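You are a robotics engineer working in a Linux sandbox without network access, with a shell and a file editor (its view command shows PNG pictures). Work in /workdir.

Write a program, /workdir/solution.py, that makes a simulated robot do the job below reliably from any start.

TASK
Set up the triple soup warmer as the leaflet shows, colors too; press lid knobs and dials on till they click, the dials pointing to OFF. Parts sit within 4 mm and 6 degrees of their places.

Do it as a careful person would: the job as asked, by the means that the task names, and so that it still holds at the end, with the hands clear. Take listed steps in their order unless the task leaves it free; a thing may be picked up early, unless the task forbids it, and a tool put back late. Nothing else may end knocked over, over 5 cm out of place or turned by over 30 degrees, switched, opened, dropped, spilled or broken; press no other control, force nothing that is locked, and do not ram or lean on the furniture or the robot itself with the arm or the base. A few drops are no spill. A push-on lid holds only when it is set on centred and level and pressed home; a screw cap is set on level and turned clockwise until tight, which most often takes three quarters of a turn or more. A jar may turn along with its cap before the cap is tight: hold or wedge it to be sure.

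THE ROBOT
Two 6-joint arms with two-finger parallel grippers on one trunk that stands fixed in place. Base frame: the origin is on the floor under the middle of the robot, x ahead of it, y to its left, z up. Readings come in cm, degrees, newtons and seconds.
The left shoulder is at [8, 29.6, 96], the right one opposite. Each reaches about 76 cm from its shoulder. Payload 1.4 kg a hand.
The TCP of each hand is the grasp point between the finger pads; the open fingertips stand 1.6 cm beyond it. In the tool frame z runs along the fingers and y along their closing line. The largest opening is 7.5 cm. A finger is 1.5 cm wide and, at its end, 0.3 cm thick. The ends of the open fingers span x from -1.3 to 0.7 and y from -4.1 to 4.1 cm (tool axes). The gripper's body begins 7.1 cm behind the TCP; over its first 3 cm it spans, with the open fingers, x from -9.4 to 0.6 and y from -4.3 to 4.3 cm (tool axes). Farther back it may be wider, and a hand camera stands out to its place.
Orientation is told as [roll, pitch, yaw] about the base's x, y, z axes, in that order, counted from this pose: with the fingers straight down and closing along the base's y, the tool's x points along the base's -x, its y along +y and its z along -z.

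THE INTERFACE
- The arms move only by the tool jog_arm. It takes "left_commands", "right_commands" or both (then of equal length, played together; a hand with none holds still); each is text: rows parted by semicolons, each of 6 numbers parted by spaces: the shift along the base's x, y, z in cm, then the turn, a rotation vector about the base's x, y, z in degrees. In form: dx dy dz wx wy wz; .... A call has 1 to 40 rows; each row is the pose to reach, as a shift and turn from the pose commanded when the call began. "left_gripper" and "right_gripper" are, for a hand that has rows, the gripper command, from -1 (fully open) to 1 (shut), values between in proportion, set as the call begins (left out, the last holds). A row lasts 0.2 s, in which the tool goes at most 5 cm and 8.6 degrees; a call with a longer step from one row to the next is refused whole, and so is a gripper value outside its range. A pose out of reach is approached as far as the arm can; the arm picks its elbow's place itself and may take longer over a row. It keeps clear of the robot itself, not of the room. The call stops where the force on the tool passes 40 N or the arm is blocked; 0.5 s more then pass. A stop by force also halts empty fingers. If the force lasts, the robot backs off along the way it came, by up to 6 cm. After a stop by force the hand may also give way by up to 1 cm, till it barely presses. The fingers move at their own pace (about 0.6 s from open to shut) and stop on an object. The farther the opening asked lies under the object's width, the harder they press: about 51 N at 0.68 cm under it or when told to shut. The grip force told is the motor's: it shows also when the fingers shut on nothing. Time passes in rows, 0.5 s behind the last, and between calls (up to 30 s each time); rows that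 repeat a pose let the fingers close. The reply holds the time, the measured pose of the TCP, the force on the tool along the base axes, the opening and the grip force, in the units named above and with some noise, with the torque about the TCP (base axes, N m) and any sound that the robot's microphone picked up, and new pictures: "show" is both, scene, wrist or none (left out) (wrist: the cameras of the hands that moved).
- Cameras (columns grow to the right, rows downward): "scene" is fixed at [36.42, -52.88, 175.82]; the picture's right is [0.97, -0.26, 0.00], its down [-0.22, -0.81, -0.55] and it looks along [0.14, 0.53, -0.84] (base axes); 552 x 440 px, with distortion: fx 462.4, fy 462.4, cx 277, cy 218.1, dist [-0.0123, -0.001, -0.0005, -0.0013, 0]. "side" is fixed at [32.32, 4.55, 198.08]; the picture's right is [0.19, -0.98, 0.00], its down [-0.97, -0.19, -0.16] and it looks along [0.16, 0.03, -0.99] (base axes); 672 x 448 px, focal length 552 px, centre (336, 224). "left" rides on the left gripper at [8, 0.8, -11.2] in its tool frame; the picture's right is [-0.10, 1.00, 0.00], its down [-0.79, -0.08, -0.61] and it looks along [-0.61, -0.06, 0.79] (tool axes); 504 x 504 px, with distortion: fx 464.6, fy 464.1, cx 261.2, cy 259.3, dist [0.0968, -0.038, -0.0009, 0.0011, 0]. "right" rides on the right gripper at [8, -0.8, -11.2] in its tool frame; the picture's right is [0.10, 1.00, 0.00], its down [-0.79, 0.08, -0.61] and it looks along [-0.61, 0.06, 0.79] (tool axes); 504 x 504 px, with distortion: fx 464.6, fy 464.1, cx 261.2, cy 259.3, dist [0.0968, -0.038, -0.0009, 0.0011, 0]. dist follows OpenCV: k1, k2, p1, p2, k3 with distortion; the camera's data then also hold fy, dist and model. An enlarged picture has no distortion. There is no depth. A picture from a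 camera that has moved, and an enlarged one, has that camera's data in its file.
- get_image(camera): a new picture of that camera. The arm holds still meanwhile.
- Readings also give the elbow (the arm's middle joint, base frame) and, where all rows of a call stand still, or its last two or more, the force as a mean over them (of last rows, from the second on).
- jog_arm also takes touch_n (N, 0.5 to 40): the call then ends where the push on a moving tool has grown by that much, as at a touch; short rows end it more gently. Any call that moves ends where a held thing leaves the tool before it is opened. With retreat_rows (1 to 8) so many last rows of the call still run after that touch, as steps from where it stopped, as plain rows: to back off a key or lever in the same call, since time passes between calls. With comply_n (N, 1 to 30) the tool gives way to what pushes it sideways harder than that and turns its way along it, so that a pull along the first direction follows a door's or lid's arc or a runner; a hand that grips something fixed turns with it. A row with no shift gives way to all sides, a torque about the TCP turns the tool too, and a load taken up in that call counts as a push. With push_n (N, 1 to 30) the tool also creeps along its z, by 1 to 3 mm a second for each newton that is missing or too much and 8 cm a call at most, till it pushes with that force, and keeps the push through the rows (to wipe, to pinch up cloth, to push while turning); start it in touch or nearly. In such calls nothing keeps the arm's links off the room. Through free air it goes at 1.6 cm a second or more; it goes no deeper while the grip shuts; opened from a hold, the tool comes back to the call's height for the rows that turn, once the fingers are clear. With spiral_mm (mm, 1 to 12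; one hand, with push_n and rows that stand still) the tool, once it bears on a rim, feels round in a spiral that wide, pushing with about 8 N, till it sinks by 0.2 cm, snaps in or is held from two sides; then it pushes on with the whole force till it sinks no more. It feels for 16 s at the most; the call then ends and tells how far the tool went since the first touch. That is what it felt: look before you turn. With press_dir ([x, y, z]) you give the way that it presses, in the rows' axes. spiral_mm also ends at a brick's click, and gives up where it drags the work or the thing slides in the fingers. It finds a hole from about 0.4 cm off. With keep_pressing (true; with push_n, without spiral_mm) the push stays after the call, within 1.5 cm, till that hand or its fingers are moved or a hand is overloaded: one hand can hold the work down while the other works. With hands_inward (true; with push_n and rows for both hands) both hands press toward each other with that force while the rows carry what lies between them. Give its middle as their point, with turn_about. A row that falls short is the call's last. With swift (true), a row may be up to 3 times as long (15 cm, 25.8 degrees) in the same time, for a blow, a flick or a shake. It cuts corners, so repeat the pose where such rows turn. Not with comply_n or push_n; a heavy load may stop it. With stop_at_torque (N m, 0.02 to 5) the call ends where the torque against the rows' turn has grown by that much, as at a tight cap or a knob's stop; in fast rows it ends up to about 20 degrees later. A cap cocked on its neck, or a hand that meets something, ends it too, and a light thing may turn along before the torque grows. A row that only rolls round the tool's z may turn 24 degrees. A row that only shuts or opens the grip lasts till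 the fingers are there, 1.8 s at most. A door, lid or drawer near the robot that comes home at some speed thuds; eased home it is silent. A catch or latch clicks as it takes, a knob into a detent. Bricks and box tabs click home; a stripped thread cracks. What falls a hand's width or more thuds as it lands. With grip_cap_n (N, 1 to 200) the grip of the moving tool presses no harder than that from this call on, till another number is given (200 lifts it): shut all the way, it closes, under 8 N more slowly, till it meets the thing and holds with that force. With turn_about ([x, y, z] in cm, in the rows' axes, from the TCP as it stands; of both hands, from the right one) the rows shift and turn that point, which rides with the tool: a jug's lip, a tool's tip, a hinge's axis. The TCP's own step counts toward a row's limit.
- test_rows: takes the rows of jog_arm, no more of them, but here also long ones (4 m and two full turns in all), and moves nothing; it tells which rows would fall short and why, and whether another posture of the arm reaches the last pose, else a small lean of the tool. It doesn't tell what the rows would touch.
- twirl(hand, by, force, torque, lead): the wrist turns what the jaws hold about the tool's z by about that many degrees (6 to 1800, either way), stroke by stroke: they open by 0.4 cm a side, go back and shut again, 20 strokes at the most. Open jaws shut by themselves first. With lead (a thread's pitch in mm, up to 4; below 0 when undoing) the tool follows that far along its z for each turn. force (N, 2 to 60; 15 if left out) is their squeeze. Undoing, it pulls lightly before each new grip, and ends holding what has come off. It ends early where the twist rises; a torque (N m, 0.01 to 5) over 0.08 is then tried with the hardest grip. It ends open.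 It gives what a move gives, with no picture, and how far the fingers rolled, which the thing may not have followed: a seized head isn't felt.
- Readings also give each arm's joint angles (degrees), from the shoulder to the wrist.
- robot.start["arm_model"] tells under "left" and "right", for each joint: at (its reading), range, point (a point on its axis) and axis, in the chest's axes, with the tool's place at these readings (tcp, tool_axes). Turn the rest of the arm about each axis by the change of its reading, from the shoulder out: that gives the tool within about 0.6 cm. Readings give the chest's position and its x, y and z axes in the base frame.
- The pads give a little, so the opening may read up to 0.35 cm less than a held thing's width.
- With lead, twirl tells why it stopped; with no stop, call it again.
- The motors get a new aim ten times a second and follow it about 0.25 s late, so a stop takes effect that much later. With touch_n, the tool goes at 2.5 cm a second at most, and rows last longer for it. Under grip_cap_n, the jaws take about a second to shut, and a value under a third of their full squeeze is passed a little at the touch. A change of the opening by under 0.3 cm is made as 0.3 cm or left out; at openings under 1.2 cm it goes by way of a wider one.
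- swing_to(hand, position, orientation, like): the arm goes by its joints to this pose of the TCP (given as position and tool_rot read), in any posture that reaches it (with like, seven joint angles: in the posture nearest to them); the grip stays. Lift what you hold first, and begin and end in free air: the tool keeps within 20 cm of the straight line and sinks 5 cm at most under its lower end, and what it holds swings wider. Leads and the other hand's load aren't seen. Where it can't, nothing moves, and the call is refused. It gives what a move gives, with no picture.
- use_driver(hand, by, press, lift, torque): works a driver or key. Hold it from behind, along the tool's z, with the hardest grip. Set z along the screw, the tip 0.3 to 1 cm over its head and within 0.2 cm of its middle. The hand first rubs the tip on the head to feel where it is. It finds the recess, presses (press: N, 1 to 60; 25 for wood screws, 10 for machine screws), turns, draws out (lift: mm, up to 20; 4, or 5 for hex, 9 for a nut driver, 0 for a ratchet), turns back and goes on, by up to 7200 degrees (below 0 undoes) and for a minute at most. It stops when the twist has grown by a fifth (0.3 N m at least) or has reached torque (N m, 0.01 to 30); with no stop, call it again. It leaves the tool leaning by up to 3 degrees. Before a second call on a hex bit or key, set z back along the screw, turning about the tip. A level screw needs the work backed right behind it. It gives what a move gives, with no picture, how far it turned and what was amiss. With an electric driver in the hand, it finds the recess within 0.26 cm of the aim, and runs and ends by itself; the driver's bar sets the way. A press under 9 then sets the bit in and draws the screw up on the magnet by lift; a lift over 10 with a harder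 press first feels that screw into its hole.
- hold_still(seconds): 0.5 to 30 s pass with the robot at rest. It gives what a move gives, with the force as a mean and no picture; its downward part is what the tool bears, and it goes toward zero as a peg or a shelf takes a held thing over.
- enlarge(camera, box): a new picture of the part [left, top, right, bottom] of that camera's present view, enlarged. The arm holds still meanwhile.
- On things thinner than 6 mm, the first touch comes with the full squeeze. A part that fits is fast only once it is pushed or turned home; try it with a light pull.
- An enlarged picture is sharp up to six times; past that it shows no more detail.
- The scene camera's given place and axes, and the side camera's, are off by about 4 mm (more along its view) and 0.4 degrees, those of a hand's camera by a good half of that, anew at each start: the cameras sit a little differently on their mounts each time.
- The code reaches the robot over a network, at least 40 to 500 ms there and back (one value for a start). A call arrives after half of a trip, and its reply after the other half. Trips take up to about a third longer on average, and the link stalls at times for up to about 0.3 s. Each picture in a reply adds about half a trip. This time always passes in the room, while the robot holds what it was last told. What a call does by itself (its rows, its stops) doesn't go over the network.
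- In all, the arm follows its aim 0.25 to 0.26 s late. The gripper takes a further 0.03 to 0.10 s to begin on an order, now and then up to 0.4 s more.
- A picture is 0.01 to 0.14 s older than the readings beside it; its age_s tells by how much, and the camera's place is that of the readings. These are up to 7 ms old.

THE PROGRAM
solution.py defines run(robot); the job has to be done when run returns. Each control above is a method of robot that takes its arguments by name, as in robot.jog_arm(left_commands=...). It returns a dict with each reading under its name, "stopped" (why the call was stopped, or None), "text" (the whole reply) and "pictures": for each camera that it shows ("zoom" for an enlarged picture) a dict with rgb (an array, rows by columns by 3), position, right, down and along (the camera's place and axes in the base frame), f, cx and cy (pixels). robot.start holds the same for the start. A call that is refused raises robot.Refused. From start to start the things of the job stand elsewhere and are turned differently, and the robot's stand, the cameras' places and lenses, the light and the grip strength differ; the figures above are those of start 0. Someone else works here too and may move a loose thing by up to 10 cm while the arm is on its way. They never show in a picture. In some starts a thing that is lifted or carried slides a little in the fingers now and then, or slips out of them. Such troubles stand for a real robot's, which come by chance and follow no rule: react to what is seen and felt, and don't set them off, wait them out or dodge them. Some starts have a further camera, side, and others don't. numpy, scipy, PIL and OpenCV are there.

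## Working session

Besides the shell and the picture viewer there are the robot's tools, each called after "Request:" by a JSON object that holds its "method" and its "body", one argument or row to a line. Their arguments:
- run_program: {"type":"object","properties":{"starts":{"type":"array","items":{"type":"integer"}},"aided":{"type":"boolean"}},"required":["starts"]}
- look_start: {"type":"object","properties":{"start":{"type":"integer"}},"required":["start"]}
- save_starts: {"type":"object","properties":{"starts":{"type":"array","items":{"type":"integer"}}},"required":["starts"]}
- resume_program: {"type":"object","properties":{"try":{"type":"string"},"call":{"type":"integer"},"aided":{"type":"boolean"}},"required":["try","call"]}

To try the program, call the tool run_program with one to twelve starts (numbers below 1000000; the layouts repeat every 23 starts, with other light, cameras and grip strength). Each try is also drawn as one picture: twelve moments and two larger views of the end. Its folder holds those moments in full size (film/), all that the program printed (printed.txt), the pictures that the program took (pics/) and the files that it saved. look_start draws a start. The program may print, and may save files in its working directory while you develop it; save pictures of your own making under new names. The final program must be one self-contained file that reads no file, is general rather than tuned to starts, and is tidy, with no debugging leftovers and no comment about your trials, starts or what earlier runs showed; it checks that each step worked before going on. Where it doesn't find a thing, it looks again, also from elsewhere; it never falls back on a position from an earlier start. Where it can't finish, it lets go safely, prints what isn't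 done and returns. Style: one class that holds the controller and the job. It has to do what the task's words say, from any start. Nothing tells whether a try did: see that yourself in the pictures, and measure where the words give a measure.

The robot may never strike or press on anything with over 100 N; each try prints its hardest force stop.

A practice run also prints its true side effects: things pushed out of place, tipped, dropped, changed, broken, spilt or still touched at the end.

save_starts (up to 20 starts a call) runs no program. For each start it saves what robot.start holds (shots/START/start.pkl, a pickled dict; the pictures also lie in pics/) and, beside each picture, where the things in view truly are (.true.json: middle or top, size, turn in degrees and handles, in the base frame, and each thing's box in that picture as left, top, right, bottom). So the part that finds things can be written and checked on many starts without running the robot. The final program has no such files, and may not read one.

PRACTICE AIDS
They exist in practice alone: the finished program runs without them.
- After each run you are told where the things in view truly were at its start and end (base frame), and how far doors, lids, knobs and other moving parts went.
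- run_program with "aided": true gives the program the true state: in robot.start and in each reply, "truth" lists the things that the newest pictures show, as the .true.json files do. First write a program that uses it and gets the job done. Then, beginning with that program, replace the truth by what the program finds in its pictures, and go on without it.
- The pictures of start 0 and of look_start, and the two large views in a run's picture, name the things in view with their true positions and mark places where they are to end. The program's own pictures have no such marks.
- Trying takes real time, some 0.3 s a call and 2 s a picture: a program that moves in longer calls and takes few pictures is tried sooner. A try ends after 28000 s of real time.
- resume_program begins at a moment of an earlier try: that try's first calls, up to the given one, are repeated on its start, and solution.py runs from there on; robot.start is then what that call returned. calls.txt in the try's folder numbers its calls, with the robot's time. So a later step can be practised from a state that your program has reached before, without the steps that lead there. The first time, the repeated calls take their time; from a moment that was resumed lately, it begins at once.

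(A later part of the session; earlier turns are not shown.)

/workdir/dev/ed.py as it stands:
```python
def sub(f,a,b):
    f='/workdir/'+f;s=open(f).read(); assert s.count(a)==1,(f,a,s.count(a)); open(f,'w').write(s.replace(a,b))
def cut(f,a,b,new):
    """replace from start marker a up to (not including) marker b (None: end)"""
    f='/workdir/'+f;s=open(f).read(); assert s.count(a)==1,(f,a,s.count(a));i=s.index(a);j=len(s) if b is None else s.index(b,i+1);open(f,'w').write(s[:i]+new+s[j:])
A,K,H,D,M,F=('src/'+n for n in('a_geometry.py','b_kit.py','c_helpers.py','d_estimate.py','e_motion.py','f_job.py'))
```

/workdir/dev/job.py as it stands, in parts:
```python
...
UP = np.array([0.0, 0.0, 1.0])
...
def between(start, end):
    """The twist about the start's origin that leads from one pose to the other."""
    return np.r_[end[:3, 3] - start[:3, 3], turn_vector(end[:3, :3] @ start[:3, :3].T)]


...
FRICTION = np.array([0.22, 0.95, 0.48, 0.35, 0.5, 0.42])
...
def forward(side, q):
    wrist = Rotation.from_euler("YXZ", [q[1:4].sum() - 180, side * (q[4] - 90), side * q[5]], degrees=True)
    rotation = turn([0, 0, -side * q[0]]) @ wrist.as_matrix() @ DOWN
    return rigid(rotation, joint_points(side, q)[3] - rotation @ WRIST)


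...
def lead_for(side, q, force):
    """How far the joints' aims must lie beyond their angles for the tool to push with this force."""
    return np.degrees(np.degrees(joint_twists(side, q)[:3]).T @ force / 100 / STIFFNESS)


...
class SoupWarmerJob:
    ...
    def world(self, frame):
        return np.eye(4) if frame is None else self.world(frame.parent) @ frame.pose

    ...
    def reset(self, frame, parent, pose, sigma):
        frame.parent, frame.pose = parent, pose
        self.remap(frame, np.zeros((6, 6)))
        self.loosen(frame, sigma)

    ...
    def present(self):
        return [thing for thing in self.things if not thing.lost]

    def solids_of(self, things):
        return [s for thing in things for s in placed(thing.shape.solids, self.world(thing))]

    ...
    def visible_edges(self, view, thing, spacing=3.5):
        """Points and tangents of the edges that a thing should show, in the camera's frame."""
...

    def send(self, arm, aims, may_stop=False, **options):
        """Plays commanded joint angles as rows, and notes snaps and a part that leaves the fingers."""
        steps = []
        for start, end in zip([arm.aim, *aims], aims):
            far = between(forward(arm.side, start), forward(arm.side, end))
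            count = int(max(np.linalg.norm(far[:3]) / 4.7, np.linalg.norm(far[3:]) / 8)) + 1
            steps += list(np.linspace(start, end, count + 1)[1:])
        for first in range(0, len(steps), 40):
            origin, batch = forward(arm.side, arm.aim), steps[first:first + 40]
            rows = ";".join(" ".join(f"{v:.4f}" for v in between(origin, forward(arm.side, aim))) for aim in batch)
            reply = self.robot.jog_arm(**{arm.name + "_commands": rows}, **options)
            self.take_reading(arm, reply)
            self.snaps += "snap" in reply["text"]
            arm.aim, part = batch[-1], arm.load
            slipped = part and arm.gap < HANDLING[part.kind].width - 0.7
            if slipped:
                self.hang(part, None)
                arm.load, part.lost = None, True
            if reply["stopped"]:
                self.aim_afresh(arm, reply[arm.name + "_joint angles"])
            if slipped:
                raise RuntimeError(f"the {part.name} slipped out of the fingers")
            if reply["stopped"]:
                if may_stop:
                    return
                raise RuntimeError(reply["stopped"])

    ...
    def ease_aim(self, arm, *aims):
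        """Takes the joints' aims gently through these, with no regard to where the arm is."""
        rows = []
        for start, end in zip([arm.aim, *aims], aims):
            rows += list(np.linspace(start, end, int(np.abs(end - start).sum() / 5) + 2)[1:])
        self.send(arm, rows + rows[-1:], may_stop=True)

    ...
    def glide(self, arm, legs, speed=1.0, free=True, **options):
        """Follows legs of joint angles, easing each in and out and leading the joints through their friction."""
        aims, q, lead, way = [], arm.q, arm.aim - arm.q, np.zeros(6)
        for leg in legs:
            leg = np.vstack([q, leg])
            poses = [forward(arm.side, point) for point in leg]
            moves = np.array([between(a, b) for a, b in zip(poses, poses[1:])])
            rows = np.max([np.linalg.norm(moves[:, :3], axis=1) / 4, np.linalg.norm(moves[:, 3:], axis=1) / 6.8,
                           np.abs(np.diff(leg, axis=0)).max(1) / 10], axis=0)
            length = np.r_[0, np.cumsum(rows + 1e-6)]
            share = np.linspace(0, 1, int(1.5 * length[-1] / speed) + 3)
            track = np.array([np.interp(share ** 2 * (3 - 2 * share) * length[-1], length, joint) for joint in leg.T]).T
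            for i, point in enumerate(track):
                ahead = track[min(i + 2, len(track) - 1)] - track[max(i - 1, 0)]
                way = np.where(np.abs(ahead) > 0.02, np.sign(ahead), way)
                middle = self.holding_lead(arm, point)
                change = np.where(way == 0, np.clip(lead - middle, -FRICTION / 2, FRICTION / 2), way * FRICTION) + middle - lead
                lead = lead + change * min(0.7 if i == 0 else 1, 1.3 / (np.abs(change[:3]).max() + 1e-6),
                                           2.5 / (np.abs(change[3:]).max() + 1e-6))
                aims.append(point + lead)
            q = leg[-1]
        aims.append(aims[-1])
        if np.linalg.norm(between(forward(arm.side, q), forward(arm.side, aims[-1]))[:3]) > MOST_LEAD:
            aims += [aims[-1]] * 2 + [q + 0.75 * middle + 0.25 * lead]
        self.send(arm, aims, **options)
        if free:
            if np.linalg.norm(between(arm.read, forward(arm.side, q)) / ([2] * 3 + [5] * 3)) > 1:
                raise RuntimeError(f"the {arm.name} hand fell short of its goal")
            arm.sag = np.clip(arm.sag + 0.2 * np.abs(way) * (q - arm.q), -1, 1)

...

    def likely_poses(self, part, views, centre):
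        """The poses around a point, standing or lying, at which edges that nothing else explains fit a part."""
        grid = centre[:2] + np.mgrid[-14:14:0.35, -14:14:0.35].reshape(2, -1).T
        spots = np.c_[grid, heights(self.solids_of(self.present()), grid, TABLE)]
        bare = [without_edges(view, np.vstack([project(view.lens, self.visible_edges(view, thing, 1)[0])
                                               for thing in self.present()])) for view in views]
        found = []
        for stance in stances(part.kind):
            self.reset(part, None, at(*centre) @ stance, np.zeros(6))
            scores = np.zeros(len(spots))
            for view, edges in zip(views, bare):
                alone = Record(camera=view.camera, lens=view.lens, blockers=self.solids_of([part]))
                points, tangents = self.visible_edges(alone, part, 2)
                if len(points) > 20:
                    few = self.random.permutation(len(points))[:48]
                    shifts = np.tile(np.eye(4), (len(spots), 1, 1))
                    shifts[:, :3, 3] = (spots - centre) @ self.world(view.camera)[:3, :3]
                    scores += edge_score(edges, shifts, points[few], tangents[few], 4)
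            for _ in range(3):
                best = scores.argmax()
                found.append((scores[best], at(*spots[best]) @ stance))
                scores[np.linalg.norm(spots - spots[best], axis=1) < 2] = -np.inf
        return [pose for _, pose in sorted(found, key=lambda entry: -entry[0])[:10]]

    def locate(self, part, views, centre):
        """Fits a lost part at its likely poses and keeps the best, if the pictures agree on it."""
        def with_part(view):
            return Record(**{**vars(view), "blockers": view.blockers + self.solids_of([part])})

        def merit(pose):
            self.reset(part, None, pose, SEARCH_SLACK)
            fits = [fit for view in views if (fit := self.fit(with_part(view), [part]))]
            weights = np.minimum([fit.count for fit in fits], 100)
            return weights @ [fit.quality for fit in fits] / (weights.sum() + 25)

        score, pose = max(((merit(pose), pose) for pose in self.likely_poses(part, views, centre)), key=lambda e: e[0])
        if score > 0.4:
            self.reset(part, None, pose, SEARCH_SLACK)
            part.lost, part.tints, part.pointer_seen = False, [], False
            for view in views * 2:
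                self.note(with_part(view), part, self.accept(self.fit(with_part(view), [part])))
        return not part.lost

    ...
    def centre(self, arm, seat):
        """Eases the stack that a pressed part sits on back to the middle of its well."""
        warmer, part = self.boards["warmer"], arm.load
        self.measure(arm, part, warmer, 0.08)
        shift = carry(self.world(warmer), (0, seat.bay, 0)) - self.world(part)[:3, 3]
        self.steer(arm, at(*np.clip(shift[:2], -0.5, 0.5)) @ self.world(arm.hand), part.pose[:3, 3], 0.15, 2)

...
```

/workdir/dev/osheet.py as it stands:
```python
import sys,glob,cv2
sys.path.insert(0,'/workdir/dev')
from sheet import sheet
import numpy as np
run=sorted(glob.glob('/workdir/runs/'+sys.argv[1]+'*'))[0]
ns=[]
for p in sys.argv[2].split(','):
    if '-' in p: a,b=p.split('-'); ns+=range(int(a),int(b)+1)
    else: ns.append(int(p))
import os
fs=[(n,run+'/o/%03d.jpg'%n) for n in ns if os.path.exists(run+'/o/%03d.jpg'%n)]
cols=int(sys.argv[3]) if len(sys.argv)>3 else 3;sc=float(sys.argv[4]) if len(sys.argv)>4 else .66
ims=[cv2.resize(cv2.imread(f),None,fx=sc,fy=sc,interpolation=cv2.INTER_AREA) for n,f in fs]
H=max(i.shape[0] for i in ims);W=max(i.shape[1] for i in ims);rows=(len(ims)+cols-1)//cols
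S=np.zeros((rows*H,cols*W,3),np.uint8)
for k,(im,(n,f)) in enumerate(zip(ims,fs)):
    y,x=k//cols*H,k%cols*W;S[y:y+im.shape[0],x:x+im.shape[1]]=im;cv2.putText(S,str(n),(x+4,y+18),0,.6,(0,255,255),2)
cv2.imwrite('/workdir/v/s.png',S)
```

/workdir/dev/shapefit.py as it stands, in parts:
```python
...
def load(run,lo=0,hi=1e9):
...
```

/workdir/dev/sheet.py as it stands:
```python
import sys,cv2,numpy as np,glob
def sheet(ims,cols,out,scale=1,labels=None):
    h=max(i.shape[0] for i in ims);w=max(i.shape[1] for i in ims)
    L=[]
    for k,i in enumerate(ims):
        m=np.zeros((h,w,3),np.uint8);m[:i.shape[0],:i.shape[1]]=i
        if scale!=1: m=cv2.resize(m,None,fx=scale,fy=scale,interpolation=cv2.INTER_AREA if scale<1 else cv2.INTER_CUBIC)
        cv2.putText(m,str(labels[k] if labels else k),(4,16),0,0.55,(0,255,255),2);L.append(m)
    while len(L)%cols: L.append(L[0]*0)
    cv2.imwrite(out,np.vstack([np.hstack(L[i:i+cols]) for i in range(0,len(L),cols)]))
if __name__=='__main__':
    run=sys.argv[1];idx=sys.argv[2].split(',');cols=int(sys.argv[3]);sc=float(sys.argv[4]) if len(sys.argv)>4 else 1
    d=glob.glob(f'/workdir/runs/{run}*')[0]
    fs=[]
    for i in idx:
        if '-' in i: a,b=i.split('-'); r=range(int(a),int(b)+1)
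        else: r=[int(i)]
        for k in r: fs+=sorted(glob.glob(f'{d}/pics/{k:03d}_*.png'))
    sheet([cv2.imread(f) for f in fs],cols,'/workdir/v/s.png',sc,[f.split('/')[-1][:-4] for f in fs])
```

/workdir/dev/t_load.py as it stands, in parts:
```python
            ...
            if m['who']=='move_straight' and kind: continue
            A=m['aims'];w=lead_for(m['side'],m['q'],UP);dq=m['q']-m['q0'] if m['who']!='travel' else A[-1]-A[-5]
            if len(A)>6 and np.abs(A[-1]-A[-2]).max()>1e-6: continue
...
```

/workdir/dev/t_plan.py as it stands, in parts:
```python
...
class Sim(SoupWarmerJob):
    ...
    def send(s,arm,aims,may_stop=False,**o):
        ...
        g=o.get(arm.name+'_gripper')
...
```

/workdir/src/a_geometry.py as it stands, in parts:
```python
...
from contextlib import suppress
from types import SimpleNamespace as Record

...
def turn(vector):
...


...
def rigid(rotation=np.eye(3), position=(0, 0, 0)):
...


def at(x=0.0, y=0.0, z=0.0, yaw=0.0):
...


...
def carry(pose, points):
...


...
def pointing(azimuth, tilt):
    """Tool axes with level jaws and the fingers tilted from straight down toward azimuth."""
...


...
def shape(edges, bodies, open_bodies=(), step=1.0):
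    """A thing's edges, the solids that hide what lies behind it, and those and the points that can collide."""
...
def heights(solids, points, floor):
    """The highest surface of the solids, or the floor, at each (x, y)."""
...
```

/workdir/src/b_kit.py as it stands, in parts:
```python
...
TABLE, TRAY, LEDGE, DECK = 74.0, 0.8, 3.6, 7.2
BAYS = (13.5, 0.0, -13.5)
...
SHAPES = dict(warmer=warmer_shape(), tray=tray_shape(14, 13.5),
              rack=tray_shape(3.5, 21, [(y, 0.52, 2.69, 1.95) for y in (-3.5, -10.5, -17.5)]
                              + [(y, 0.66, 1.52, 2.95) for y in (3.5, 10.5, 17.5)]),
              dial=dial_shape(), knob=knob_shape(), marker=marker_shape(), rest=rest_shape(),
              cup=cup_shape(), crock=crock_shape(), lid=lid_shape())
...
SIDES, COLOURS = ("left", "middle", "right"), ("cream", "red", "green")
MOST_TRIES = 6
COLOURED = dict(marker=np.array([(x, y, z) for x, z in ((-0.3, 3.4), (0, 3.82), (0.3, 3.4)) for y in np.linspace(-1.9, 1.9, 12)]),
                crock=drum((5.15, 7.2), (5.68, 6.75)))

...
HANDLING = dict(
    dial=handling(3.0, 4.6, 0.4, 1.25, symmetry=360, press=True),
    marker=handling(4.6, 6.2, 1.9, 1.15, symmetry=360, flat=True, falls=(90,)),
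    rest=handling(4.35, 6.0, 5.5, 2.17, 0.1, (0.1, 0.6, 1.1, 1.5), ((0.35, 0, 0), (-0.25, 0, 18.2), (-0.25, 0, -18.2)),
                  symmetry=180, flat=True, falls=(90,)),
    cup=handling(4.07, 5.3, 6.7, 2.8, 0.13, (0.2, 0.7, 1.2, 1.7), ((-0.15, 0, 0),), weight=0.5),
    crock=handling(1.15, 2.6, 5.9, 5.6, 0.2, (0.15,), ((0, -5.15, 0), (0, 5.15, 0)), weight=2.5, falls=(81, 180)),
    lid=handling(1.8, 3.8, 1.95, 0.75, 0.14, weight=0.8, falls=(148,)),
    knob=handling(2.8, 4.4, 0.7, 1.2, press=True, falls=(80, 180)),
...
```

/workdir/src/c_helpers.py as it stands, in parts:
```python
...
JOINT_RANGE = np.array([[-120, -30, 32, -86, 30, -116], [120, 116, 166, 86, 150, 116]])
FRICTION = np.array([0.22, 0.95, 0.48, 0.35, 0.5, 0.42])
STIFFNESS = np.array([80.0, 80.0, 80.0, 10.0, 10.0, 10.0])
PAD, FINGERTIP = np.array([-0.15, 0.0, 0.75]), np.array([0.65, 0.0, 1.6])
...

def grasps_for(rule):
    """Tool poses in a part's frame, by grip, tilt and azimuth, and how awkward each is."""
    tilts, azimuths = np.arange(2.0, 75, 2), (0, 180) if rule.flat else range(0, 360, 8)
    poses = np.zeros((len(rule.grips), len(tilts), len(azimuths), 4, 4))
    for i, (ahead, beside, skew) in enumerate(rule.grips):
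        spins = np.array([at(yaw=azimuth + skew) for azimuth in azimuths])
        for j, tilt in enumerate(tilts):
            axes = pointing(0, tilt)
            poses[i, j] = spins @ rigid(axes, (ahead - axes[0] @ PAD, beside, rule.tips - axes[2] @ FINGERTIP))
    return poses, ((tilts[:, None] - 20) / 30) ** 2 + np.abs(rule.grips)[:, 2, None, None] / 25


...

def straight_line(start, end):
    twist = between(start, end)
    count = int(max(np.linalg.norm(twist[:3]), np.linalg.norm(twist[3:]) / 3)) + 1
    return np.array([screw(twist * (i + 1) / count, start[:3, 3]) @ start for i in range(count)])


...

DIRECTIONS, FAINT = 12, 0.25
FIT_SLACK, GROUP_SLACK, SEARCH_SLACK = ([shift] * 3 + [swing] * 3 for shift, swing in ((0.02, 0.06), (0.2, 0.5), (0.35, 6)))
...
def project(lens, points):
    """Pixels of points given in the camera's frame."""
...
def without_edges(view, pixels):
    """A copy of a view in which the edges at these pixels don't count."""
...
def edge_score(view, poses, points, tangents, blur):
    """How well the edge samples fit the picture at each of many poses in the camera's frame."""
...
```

```bash
cd /workdir && sed -i "s/A\[-1\]-A\[-5\]/A[-1]-A[-min(7,len(A))]/" dev/t_load.py && python3 dev/t_load.py 025; python3 - <<'E'
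import sys,glob,pickle;sys.path.insert(0,'/workdir/dev')
from job import *
np.set_printoptions(precision=2,suppress=True,linewidth=220)
for d in sorted(glob.glob('runs/025*'))[:6]:
  for m in pickle.load(open(d+'/moves.pkl','rb')):
    if m['load']=='crock' and m['who']=='rise':
        print(d[-7:],m['n'],len(m['aims']),'q',m['q'][1:4],'dq',(m['q']-m['q0']),'lead',m['aims'][-1]-m['q'],'w',lead_for(m['side'],m['q'],UP)[1:4],m['F'])
E
```

```text
None
  j 0 261 coef [1, 2] [ 0.26 -0.01] res 0.15 mean w 0.00 n+ 116
  j 1 906 coef [1, 2] [ 0.95 -0.05] res 0.31 mean w -0.35 n+ 518
  j 2 878 coef [1, 2] [ 0.53 -0.12] res 0.38 mean w -0.24 n+ 534
  j 3 907 coef [1, 2] [ 0.67 -0.01] res 0.36 mean w -0.65 n+ 364
  j 4 314 coef [1, 2] [ 0.57 -0.  ] res 0.22 mean w -0.18 n+ 123
  j 5 295 coef [1, 2] [ 0.4 -0. ] res 0.21 mean w -0.00 n+ 111
crock
  j 1 66 coef [0, 1] [3.57 1.16] res 0.53 mean w -0.42 n+ 23
  j 2 72 coef [0, 1] [3.23 0.55] res 0.48 mean w -0.27 n+ 39
  j 3 75 coef [0, 1] [3.33 0.59] res 0.49 mean w -0.80 n+ 36
  j 5 8 coef [1, 2] [ 0.47 -0.47] res 0.55 mean w 0.00 n+ 6
lid
  j 1 101 coef [0, 1] [1.67 1.09] res 0.30 mean w -0.40 n+ 50
  j 2 83 coef [0, 1] [1.11 0.39] res 0.46 mean w -0.26 n+ 54
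  j 3 102 coef [0, 1] [1.01 0.53] res 0.36 mean w -0.79 n+ 51
cup
  j 1 24 coef [0, 1] [0.95 0.92] res 0.50 mean w -0.41 n+ 12
  j 2 15 coef [0, 1] [1.03 0.46] res 0.65 mean w -0.29 n+ 10
  j 3 22 coef [0, 1] [0.82 0.64] res 0.41 mean w -1.05 n+ 12
rest
  j 0 18 coef [1, 2] [0.27 0.  ] res 0.06 mean w 0.00 n+ 11
  j 1 73 coef [0, 1] [-0.14  0.87] res 0.23 mean w -0.36 n+ 36
  j 2 73 coef [0, 1] [1.19 0.39] res 0.51 mean w -0.27 n+ 11
  j 3 76 coef [0, 1] [0.12 0.57] res 0.33 mean w -1.00 n+ 54
  j 4 20 coef [1, 2] [0.41 0.12] res 0.23 mean w 0.05 n+ 11
  j 5 10 coef [1, 2] [ 0.37 -0.02] res 0.14 mean w -0.00 n+ 7
start23 259 5 q [39.19 89.05 14.61] dq [ 0.12 -1.45 -1.46  4.2   0.23 -0.02] lead [ 0.13 -2.33 -1.49 -1.74  0.16  0.49] w [-0.36 -0.24 -0.63] [-2.  -1.5 -4.9]
start23 281 5 q [53.73 64.92 23.55] dq [-0.01 -0.46 -1.51  3.65  0.07 -0.25] lead [ 0.1  -2.9  -1.84 -1.51  0.39  0.41] w [-0.41 -0.25 -0.64] [ 0.4 -0.5 -4.1]
start23 301 5 q [58.65 62.58  8.28] dq [ 0.21 -0.92 -1.23  3.64  0.03  0.13] lead [ 0.07 -2.9  -1.4  -2.54  0.2   0.05] w [-0.45 -0.29 -0.9 ] [ 0.5 -0.2 -4.2]
start24 263 5 q [42.24 84.22 18.24] dq [ 0.02 -1.33 -1.33  3.94  0.37 -0.02] lead [-0.12 -2.44 -1.57 -1.66 -0.26  0.02] w [-0.37 -0.24 -0.59] [-1.1 -0.6 -4.2]
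start24 286 5 q [54.69 64.06 22.92] dq [ 0.05 -0.51 -1.79  3.83  0.17 -0.05] lead [-0.02 -3.   -1.21 -2.03 -0.28 -0.22] w [-0.41 -0.26 -0.66] [ 3.1  0.8 -4.4]
start24 307 5 q [60.31 61.12  8.08] dq [ 0.15 -1.07 -0.66  3.27 -0.07  0.39] lead [-0.25 -2.83 -1.83 -2.32 -0.31 -0.16] w [-0.45 -0.28 -0.9 ] [ 2.2  0.7 -5. ]
start25 261 5 q [43.35 82.13 19.36] dq [ 0.1  -1.32 -1.38  3.6   0.52 -0.07] lead [ 0.   -2.46 -1.42 -1.38 -0.24  0.3 ] w [-0.37 -0.24 -0.59] [ 1.5  1.3 -5. ]
start25 282 5 q [55.54 65.33 16.17] dq [ 0.05 -0.77 -1.28  3.09  0.4   0.03] lead [ 0.01 -2.82 -1.69 -1.38 -0.03  0.27] w [-0.42 -0.27 -0.75] [ 1.   0.1 -4.2]
start25 303 5 q [62.2  59.03  6.77] dq [ 0.02 -0.84 -1.09  3.63 -0.    0.28] lead [-0.07 -3.16 -1.15 -2.96 -0.34 -0.47] w [-0.46 -0.29 -0.93] [ 1.5 -0.2 -3.4]
start26 255 5 q [51.22 67.35 25.03] dq [ 0.12 -0.4  -1.82  3.52  0.07 -0.01] lead [-0.23 -3.11 -1.2  -1.55  0.15  0.01] w [-0.4  -0.25 -0.61] [-0.1 -0.8 -4.3]
start26 277 5 q [54.2  64.22 21.35] dq [ 0.04 -0.32 -2.48  4.05  0.31 -0.31] lead [-0.17 -3.28 -0.5  -2.33 -0.01  0.17] w [-0.42 -0.26 -0.7 ] [ 0.   0.7 -4.6]
start26 297 5 q [62.43 60.1  -1.11] dq [ 0.06 -0.98 -0.26  2.32 -0.03  0.32] lead [-0.18 -3.1  -2.04 -1.71 -0.33 -0.06] w [-0.47 -0.3  -1.04] [-0.1  0.6 -3.6]
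start27 262 5 q [45.37 78.35 19.94] dq [ 0.14 -1.31 -0.94  3.66  0.02  0.12] lead [ 0.06 -2.42 -1.93 -1.49  0.07  0.32] w [-0.38 -0.25 -0.61] [-0.4 -0.4 -3.8]
start27 285 5 q [61.28 61.03  3.4 ] dq [ 0.08 -0.78 -0.82  3.22  0.08 -0.16] lead [-0.16 -3.39 -1.24 -2.57 -0.25  0.16] w [-0.46 -0.29 -0.97] [-0.3 -0.5 -4. ]
start27 306 5 q [64.88 59.83 -7.63] dq [ 0.06 -1.88  0.31  2.79 -0.13  0.11] lead [-0.18 -2.63 -1.91 -2.61 -0.2  -0.31] w [-0.48 -0.31 -1.11] [ 1.   1.3 -4.5]
start28 281 5 q [41.02 86.45 17.64] dq [-0.   -1.58 -0.9   3.28  0.03  0.33] lead [ 0.09 -2.24 -1.79 -1.03  0.25 -0.14] w [-0.36 -0.24 -0.58] [-0.2  0.2 -5. ]
start28 302 5 q [55.88 62.36 21.72] dq [-0.06 -1.06 -1.49  4.09 -0.39  0.28] lead [-0.07 -2.51 -1.49 -2.3   0.08 -0.09] w [-0.42 -0.26 -0.69] [ 2.   0.1 -4. ]
start28 323 5 q [60.54 62.15  4.97] dq [ 0.14 -1.21 -0.86  3.67 -0.07  0.09] lead [-0.18 -2.83 -1.4  -2.87 -0.08  0.03] w [-0.45 -0.29 -0.93] [ 4.9  1.4 -4. ]
```

```bash
cd /workdir && python3 - <<'E'
import sys,glob,pickle;sys.path.insert(0,'/workdir/dev')
from job import *
np.set_printoptions(precision=1,suppress=True,linewidth=220)
R=[]
for d in sorted(glob.glob('runs/025*')):
  for m in pickle.load(open(d+'/moves.pkl','rb')):
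    if m['who']=='travel' and len(m['aims'])>8:
        A=m['aims'];way=np.zeros(6)
        for a,b in zip(A,A[1:]): way=np.where(np.abs(b-a)>0.03,np.sign(b-a),way)
        goal=A[-1]-m['sag']-way*FRICTION
        e=between(forward(m['side'],goal),forward(m['side'],m['q']))
        R.append((e[2],d[-7:],m['n'],m['load'],e[:3],m['q']-goal,np.diff(A[-8:,1])))
R.sort(key=lambda r:r[0]);z=np.array([r[0] for r in R]);print(len(z),np.percentile(z,[0,1,5,25,50,75,95,99,100]))
for r in R[:14]: print(*r[1:])
E
```

```text
648 [-2.7 -1.1 -0.5 -0.2 -0.   0.1  0.2  0.4  2.5]
start40 219 rest [-0.3  0.1 -2.7] [-0.1  2.   0.4  0.1 -0.2  0.1] [ 1.3  0.5 -1.3 -0.8 -0.2  1.4  0. ]
start23 327 lid [-0.3 -0.2 -1.8] [ 0.   1.1  0.9 -0.3  0.1  0.2] [ 0.   0.6 -1.1 -1.   1.4  0.8  0. ]
start40 374 lid [-0.4 -0.1 -1.8] [ 0.1  0.9  1.4 -0.6  0.   0.3] [ 0.   0.6  0.2 -0.3  0.2  0.2  0. ]
start39 243 cup [-0.2 -0.1 -1.6] [ 0.1  1.5 -0.3  0.4  0.2  0.3] [0.  0.7 1.8 0.8 0.1 0.2 0. ]
start40 266 cup [-0.2  0.  -1.4] [ 0.1  1.4 -0.7  0.8  0.4  0.2] [0.5 1.4 1.8 1.  0.1 0.1 0. ]
start23 283 crock [-0.3  0.1 -1.2] [ 0.   0.8  0.7 -0.2  0.4 -0.8] [ 0.  -0.5 -1.1 -0.8 -0.1  1.4  0. ]
start41 329 lid [-0.3 -0.1 -1.1] [ 0.1  0.5  0.7 -0.1  0.1  0.2] [ 0.   0.6  0.2 -0.4  0.2  0.2  0. ]
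start40 440 lid [-0.3 -0.2 -1.1] [0.2 0.9 0.1 0.5 0.  0.1] [-1.3 -0.9 -0.5  1.1  0.8  0.1  0. ]
start28 349 lid [-0.1 -0.2 -1.1] [-0.1  1.  -0.2  0.3 -0.   0. ] [ 0.   0.6  0.2 -0.4  0.2  0.2  0. ]
start24 332 lid [-0.2 -0.2 -1. ] [-0.   0.6  0.5 -0.   0.1  0.1] [ 0.   0.6  0.3 -0.2  0.3  0.2  0. ]
start26 258 crock [-0.3  0.4 -0.9] [-0.   0.5  0.5  0.2  1.  -0.2] [ 0.7  0.4 -1.8 -0.9 -0.4 -0.1  0. ]
start40 287 crock [-0.2  0.2 -0.8] [ 0.2  1.  -0.5  0.9  1.1 -0.1] [ 1.3  1.7 -0.6 -1.7 -0.5 -0.1  0. ]
start44 235 cup [-0.2 -0.1 -0.8] [ 0.1  0.6 -0.1  0.5  0.2  0.5] [ 0.6  1.4  1.8  0.9 -0.   0.1  0. ]
start44 338 crock [-0.4 -0.2 -0.7] [ 0.1  0.9 -0.5  1.2 -0.6  0.8] [ 0.7  1.7 -0.6 -1.7 -0.5 -0.1  0. ]
```

```bash
cd /workdir && ls runs/023_start17/pics | sed -n '215,235p'; ls runs/023_start17/ck* | tr '\n' ' '; sed -n '/^37[2-9] \|^38[0-9] /p' runs/023_start17/log.txt | cut -c1-160; cat dev/dbg.py; nproc
```

```text
348_zoom.json
348_zoom.png
350_left.json
350_left.png
353_left.json
353_left.png
360_left.json
360_left.png
364_left.json
364_left.png
365_zoom.json
365_zoom.png
367_left.json
367_left.png
379_left.json
379_left.png
380_zoom.json
380_zoom.png
383_left.json
383_left.png
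387_left.json
runs/023_start17/ck_106.pkl runs/023_start17/ck_163.pkl runs/023_start17/ck_18.pkl runs/023_start17/ck_187.pkl runs/023_start17/ck_209.pkl runs/023_start17/ck_237.pkl runs/023_start17/ck_266.pkl runs/023_start17/ck_307.pkl runs/023_start17/ck_338.pkl runs/023_start17/ck_363.pkl runs/023_start17/ck_374.pkl runs/023_start17/ck_388.pkl runs/023_start17/ck_410.pkl runs/023_start17/ck_415.pkl runs/023_start17/ck_419.pkl runs/023_start17/ck_424.pkl runs/023_start17/ck_43.pkl runs/023_start17/ck_458.pkl runs/023_start17/ck_463.pkl runs/023_start17/ck_467.pkl runs/023_start17/ck_486.pkl runs/023_start17/ck_508.pkl runs/023_start17/ck_530.pkl runs/023_start17/ck_81.pkl 372 t755   see left cr69 cr87 | cream crock [4.38 -4.97 5.89 | 39.2 -135.3 -13.2] sd[0.1  0.07 0.08] inhand [4.38 -4.97 5.89 | 39.2 -135.3 -13.2]
373 t762 MISHAP in carry_out
374 t764 MISHAP in <lambda>
374 t764 CHECKPOINT crock real 1209 cpu 147 11:44:28
376 t768   see scene wa86 cr94 re64 re63 ra43 cu78 
377 t768   see side wa82 cr83 re58 re48 cu45 di75 
378 t768   see left wa82 re49 cr95 re46 re66 cu55 
379 t768   see right wa76 cr93 re57 re52 ra25! ma84 
379 t768 LOCATE cream crock False [64.49 31.68 75.  ] 4 [56.80 17.68 84.76 | 0.0 180.0 0.0]
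381 t792   see left wa92 re64 cr92 re36! cu51 ma93 
381 t792 LOCATE cream crock False [64.49 31.68 75.  ] 4 [63.29 38.63 78.58 | -42.1 73.0 49.3]
383 t810   see scene wa92 re60 re55 cr99 di82 ma77 
384 t810   see side wa98 cr97 re60 re49 cr64 
385 t810   see left wa86 re53 re50 cr95 cu59 ma84 
386 t810   see right wa80 cr95 re56 re60 ma75 di88 
386 t810 LOCATE cream crock False [72. 42. 75.] 4 [76.35 29.28 78.58 | 8.5 80.7 -9.9]
388 t828   see left re60 wa95 
388 t828 LOCATE cream crock True [72. 42. 75.] 4 [64.44 40.37 77.69 | -40.5 38.8 74.1]
388 t828 CHECKPOINT crock real 1279 cpu 207 11:47:34
388 t828 PICK green crock [63.84 67.38 74.79 | -0.1 0.0 0.6] left cost 3.1 tilt 56 az 25->-32 drop 0.1 to [60.91  0.11 82.93] final
import numpy as np,cv2
from job import *
np.set_printoptions(precision=2,suppress=True,linewidth=200)
def overlay(J,view,things,sc=1,gamma=.75,spacing=6):
    im=(255*(np.clip(view.rgb[:,:,::-1],0,255)/255.)**gamma).astype(np.uint8)
    im=cv2.resize(im,None,fx=sc,fy=sc,interpolation=cv2.INTER_CUBIC)
    for t in things:
        P,D=J.visible_edges(view,t,spacing)
        if not len(P): continue
        uv,n,_=edge_motion(view.lens,P,D,P[0]);o,w=edges_across(view,uv,n,3);ok=((w>.15)&(np.abs(o)<1)).any(1)
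        for u,nn,k in zip(uv,n,ok):
            tt=np.array([nn[1],-nn[0]])*1.3;a=((u+.5)*sc-.5-tt)*16;b=((u+.5)*sc-.5+tt)*16
            cv2.line(im,tuple(a.astype(int)),tuple(b.astype(int)),(0,255,0) if k else (255,0,255),1,cv2.LINE_AA,4)
    return im
2
```

```bash
cd /workdir && ls runs/023_start17/pics | wc -l; ls runs/023_start17/pics | grep png | tail -42 | tr '\n' ' '; grep -n "^37[4-9]\|^38[0-9]" runs/023_start17/calls.txt | cut -c1-100; python3 dev/osheet.py 023_start17 376-381,388 3 0.6
```

```text
476
560_left.png 561_zoom.png 563_left.png 565_left.png 570_left.png 572_left.png 574_left.png 575_zoom.png 580_left.png 584_left.png 586_left.png 588_left.png 593_left.png 595_left.png 597_left.png 598_zoom.png 606_left.png 609_left.png 611_zoom.png 612_zoom.png 613_zoom.png 614_zoom.png 615_zoom.png 616_zoom.png 617_zoom.png 618_zoom.png 619_zoom.png 620_zoom.png 621_zoom.png 622_zoom.png 623_zoom.png 624_zoom.png 625_zoom.png 626_zoom.png 627_zoom.png 628_zoom.png 629_zoom.png 630_zoom.png 631_zoom.png 632_zoom.png 633_zoom.png 634_zoom.png 374:374 764.0 s jog_arm
375:375 767.9 s jog_arm
376:376 768.1 s enlarge
377:377 768.8 s enlarge
378:378 769.5 s enlarge
379:379 770.7 s enlarge
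380:380 792.1 s jog_arm
381:381 792.4 s get_image
382:382 810.2 s jog_arm
383:383 810.5 s enlarge
384:384 811.1 s enlarge
385:385 811.7 s enlarge
386:386 812.6 s enlarge
387:387 828.3 s jog_arm
388:388 828.5 s get_image
389:389 847.8 s jog_arm
```

View /workdir/v/s.png

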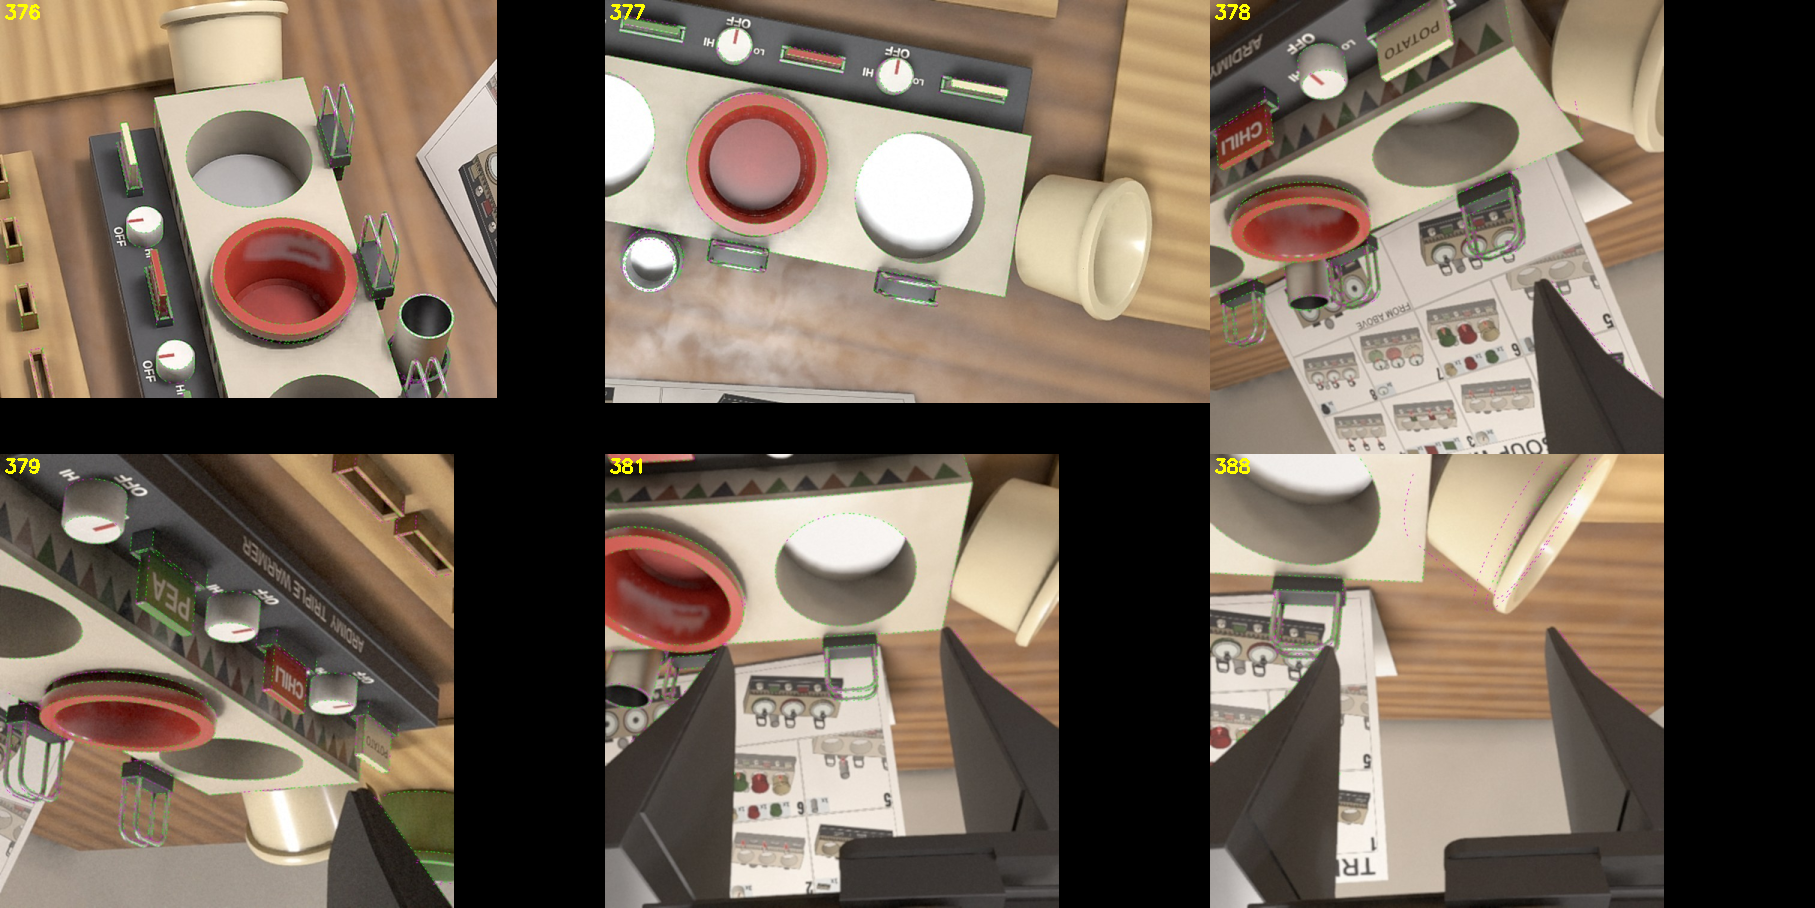

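```bash
cd /workdir/dev && python3 - <<'E'
from ed import *
# --- motion: stops are judged by where the hand got to
sub(M,"def send(self, arm, aims, may_stop=False, **options):","def send(self, arm, aims, **options):")
sub(M,'''            if reply["stopped"]:
                if may_stop:
                    return
                raise RuntimeError(reply["stopped"])
''','''            if reply["stopped"]:
                return
''')
sub(M,"self.send(arm, rows + rows[-1:], may_stop=True)","self.send(arm, rows + rows[-1:])")
sub(M,"[q + 0.75 * middle + 0.25 * lead]","[q + middle]")
sub(M,"int(1.5 * length[-1] / speed) + 3)","int(1.5 * length[-1] / speed) + (5 if aims else 3))")
sub(M,"([2] * 3 + [5] * 3)","([3] * 3 + [6] * 3)")
sub(K,"weight=2.5","weight=3.3");sub(K,"weight=0.8","weight=1.2");sub(K,"weight=0.5","weight=0.85")
sub(H,"0.48, 0.35, 0.5, 0.42","0.48, 0.45, 0.5, 0.42")

# --- grasps and stances
cut(H,"def grasps_for(rule):","def straight_line",'''@cache
def grasps_for(kind, tipped):
    """Tool poses in a part's frame, by grip, tilt and azimuth, and how awkward each is."""
    rule, tilts = HANDLING[kind], np.arange(-138.0, 140, 4) if tipped else np.arange(2.0, 75, 2)
    azimuths = (0, 180) if rule.flat else range(0, 360, 8)
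    poses = np.zeros((len(rule.grips), len(tilts), len(azimuths), 4, 4))
    for i, (ahead, beside, skew) in enumerate(rule.grips):
        spins = np.array([at(yaw=azimuth + skew) for azimuth in azimuths])
        for j, tilt in enumerate(tilts):
            axes, height = pointing(0, tilt), rule.tips + pointing(0, np.clip(tilt, 0, 74))[2] @ (PAD - FINGERTIP)
            poses[i, j] = spins @ rigid(axes, (ahead, beside, height) - axes @ PAD * (1, 0, 1))
    grips = np.abs(rule.grips)[:, None, None]
    return poses, np.minimum((tilts[:, None] - 20) / 30, 2) ** 2 + grips[..., 2] / 25 + 10 * (grips[..., 0] > 0.5)


def stances(kind, tips, step):
    """A part's poses on level ground with its middle over the origin, tipped by these angles in all directions."""
    for tip in tips:
        count = 360 / step * (1 if HANDLING[kind].flat else np.sin(np.radians(tip)))
        for yaw in np.linspace(0, 360, max(1, round(count)), endpoint=False):
            axes = turn([0, 0, yaw]) @ turn([0, tip, 0])
            points = SHAPES[kind].cloud @ axes.T
            yield rigid(axes, -np.r_[points.mean(0)[:2], points[:, 2].min()])


''')
sub(A,"from types import","from functools import cache\nfrom types import")
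sub(K,"MOST_TRIES = 6\n","MOST_TRIES = 6\nHOLLOWS = dict(warmer=[((0, y, 1.6), 5.2) for y in BAYS], crock=[((0, 0, 0.5), 4.68)])\n")

cut(F,"    def likely_poses(","    def locate(",'''    def ground(self, points):
        """The height of what lies at each (x, y), down into wells and crocks."""
        levels = []
        for thing in self.present():
            levels.append(heights(self.solids_of([thing]), points, TABLE))
            for floor, radius in HOLLOWS.get(thing.kind, ()):
                floor = carry(self.world(thing), floor)
                levels[-1][np.linalg.norm(points - floor[:2], axis=1) < radius] = floor[2]
        return np.max(levels, axis=0)

    def likely_poses(self, part, views, centre, tips):
        """The poses, tipped by these angles and resting near a point, at which unexplained edges fit a part best."""
        grid = centre[:2] + CELL * np.mgrid[-60:60, -60:60].transpose(1, 2, 0)
        ground, grid = self.ground(grid.reshape(-1, 2)).reshape(120, 120), grid[20:100, 20:100].reshape(-1, 2)
        bare = [without_edges(view, np.vstack([project(view.lens, self.visible_edges(view, thing, 1)[0])
                                               for thing in self.present()])) for view in views]
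        found = []
        for stance in stances(part.kind, tips, 14):
            cloud = carry(stance, part.shape.cloud)
            cells = np.rint(0.93 * cloud[:, :2] / CELL).astype(int) + 20
            rests = np.max([ground[i:i + 80, j:j + 80] - z for (i, j), z in zip(cells, cloud[:, 2])], axis=0)
            spots, scores = np.c_[grid, rests.ravel()], np.zeros(len(grid))
            self.reset(part, None, at(*centre) @ stance, np.zeros(6))
            for view, edges in zip(views, bare):
                alone = Record(camera=view.camera, lens=view.lens, blockers=self.solids_of([part]))
                points, tangents = self.visible_edges(alone, part, 2)
                if len(points) > 20:
                    few = self.random.permutation(len(points))[:48]
                    shifts = np.tile(np.eye(4), (len(spots), 1, 1))
                    shifts[:, :3, 3] = (spots - centre) @ self.world(view.camera)[:3, :3]
                    scores += edge_score(edges, shifts, points[few], tangents[few], 4)
            for _ in range(3):
                best = scores.argmax()
                found.append((scores[best], at(*spots[best]) @ stance))
                scores[np.linalg.norm(spots - spots[best], axis=1) < 2] = -np.inf
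        return [pose for _, pose in sorted(found, key=lambda entry: -entry[0])[:10]]

''')
sub(H,"DIRECTIONS, FAINT = 12, 0.25","DIRECTIONS, FAINT, CELL = 12, 0.25, 0.35")
E
cd ..; sed -n 1,60p dev/t_plan.py
```

```text
"""Kinematic dry run of the whole plan on the saved layouts."""
import sys,pickle,json,time,glob;sys.path.insert(0,'/workdir/dev')

from dbg import *
def truth(st):
    T={}
    for f in sorted(glob.glob(f'/workdir/shots/{st}/pics/*.true.json')):
        for t in json.load(open(f))['things']: T[t['name'],tuple(t['centre'])]=t
    return list(T.values())
class Sim(SoupWarmerJob):
    rows=0;quiet=False
    def send(s,arm,aims,may_stop=False,**o):
        s.rows+=len(aims);arm.aim=aims[-1];s.set_read(arm,forward(arm.side,s.goal if s.goal is not None else arm.q));s.goal=None
        g=o.get(arm.name+'_gripper')
        if g is not None:
            arm.gap=(1-g)*3.75 if g<1 else s.width
            for f,side in zip(arm.fingers,(1,-1)): f.pose=at(y=side*arm.gap/2)
    def glide(s,arm,legs,*a,**o):
        s.goal=np.atleast_2d(legs[-1])[-1] if len(legs) else arm.q;super().glide(arm,legs,*a,**o);arm.slack=np.zeros(6)
    def look(s,*a,**k): return [True]
    def press(s,*a): return True
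    def review(s): pass
    def name_colours(s,p): pass
    def pick(s,part,m):
        s.width=HANDLING[part.kind].width;G=steadied(s.world(part))@m.grasp;az=lambda T:np.degrees(np.arctan2(-T[0,1],T[1,1]));P=s.world(m.target[0])@m.target[1]@m.grasp
        s.out.append('%s%s%s%.0f/%.0f'%(part.kind[:2],'' if m.final else '*',m.arm.name[0].upper(),np.degrees(np.arccos(-G[2,2])),m.cost)+('' if m.drop<.25 else 'd%.1f'%m.drop));super().pick(part,m)
    def survey(s): s.park(*s.arms)
def make(st,cls=Sim,seed=0):
    d=pickle.load(open(f'/workdir/shots/{st}/start.pkl','rb'));J=cls(Record(start=d,Refused=KeyError));J.goal=None;J.out=[];T=truth(st);rng=np.random.default_rng(st+100*seed)
    for a in J.arms: a.flange.learnt=rng.normal(size=6)*[.3,.5,.8,2.5,1,3]+[0,1,0,0,0,0];J.set_read(a,a.read)
    J.cov*=0
    get=lambda w:[t for t in T if w in t['name']]
    P=lambda t,z:at(*t['centre'][:2],z,t['yaw']+90)
    for name,(kind,beside,parts) in BOARDS.items():
        if name=='warmer': pose=P(get('warmer')[0],74)@at(.32)
        elif name=='crock tray': pose=P(get('cup')[0],74)@at(7.2,6.8)
        elif name=='rack':
            m=get('marker');pose=at(*np.mean([t['centre'][:2] for t in m],0),74,m[0]['yaw']+90)@at(0,10.5)
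        else:
            m=get('crock lid');pose=at(*np.mean([t['centre'][:2] for t in m],0),74,m[0]['yaw']+90)@at(-2.4,6.8/3)
        b=J.add_thing(name,kind,None,pose);b.lost=False;J.boards[name]=b
        for k,x,y in parts:
            p=J.add_thing(k,k,b,at(x,y,TRAY,rng.uniform(-70,70) if k=='dial' else 0));p.lost=False;p.home=b,p.pose;p.pointer_seen=True
            if k in COLOURED:
                t=min([t for t in get(k) if 'lid' not in t['name']],key=lambda t:np.linalg.norm(t['centre'][:2]-J.world(p)[:2,3]));n=t['name']
                p.colour='cream' if 'cream' in n or 'potato' in n else 'red' if 'red' in n or 'chili' in n else 'green'
    return J
if __name__=='__main__':
    for st in eval(sys.argv[1]):
        t0=time.time()
        try: J=make(st,seed=int(sys.argv[2]) if len(sys.argv)>2 else 0)
        except Exception as e: print(st,'setup',repr(e));continue
        J.run();print(st,' '.join(J.out),'rows',J.rows,'%.0fs'%(time.time()-t0),flush=True)
```

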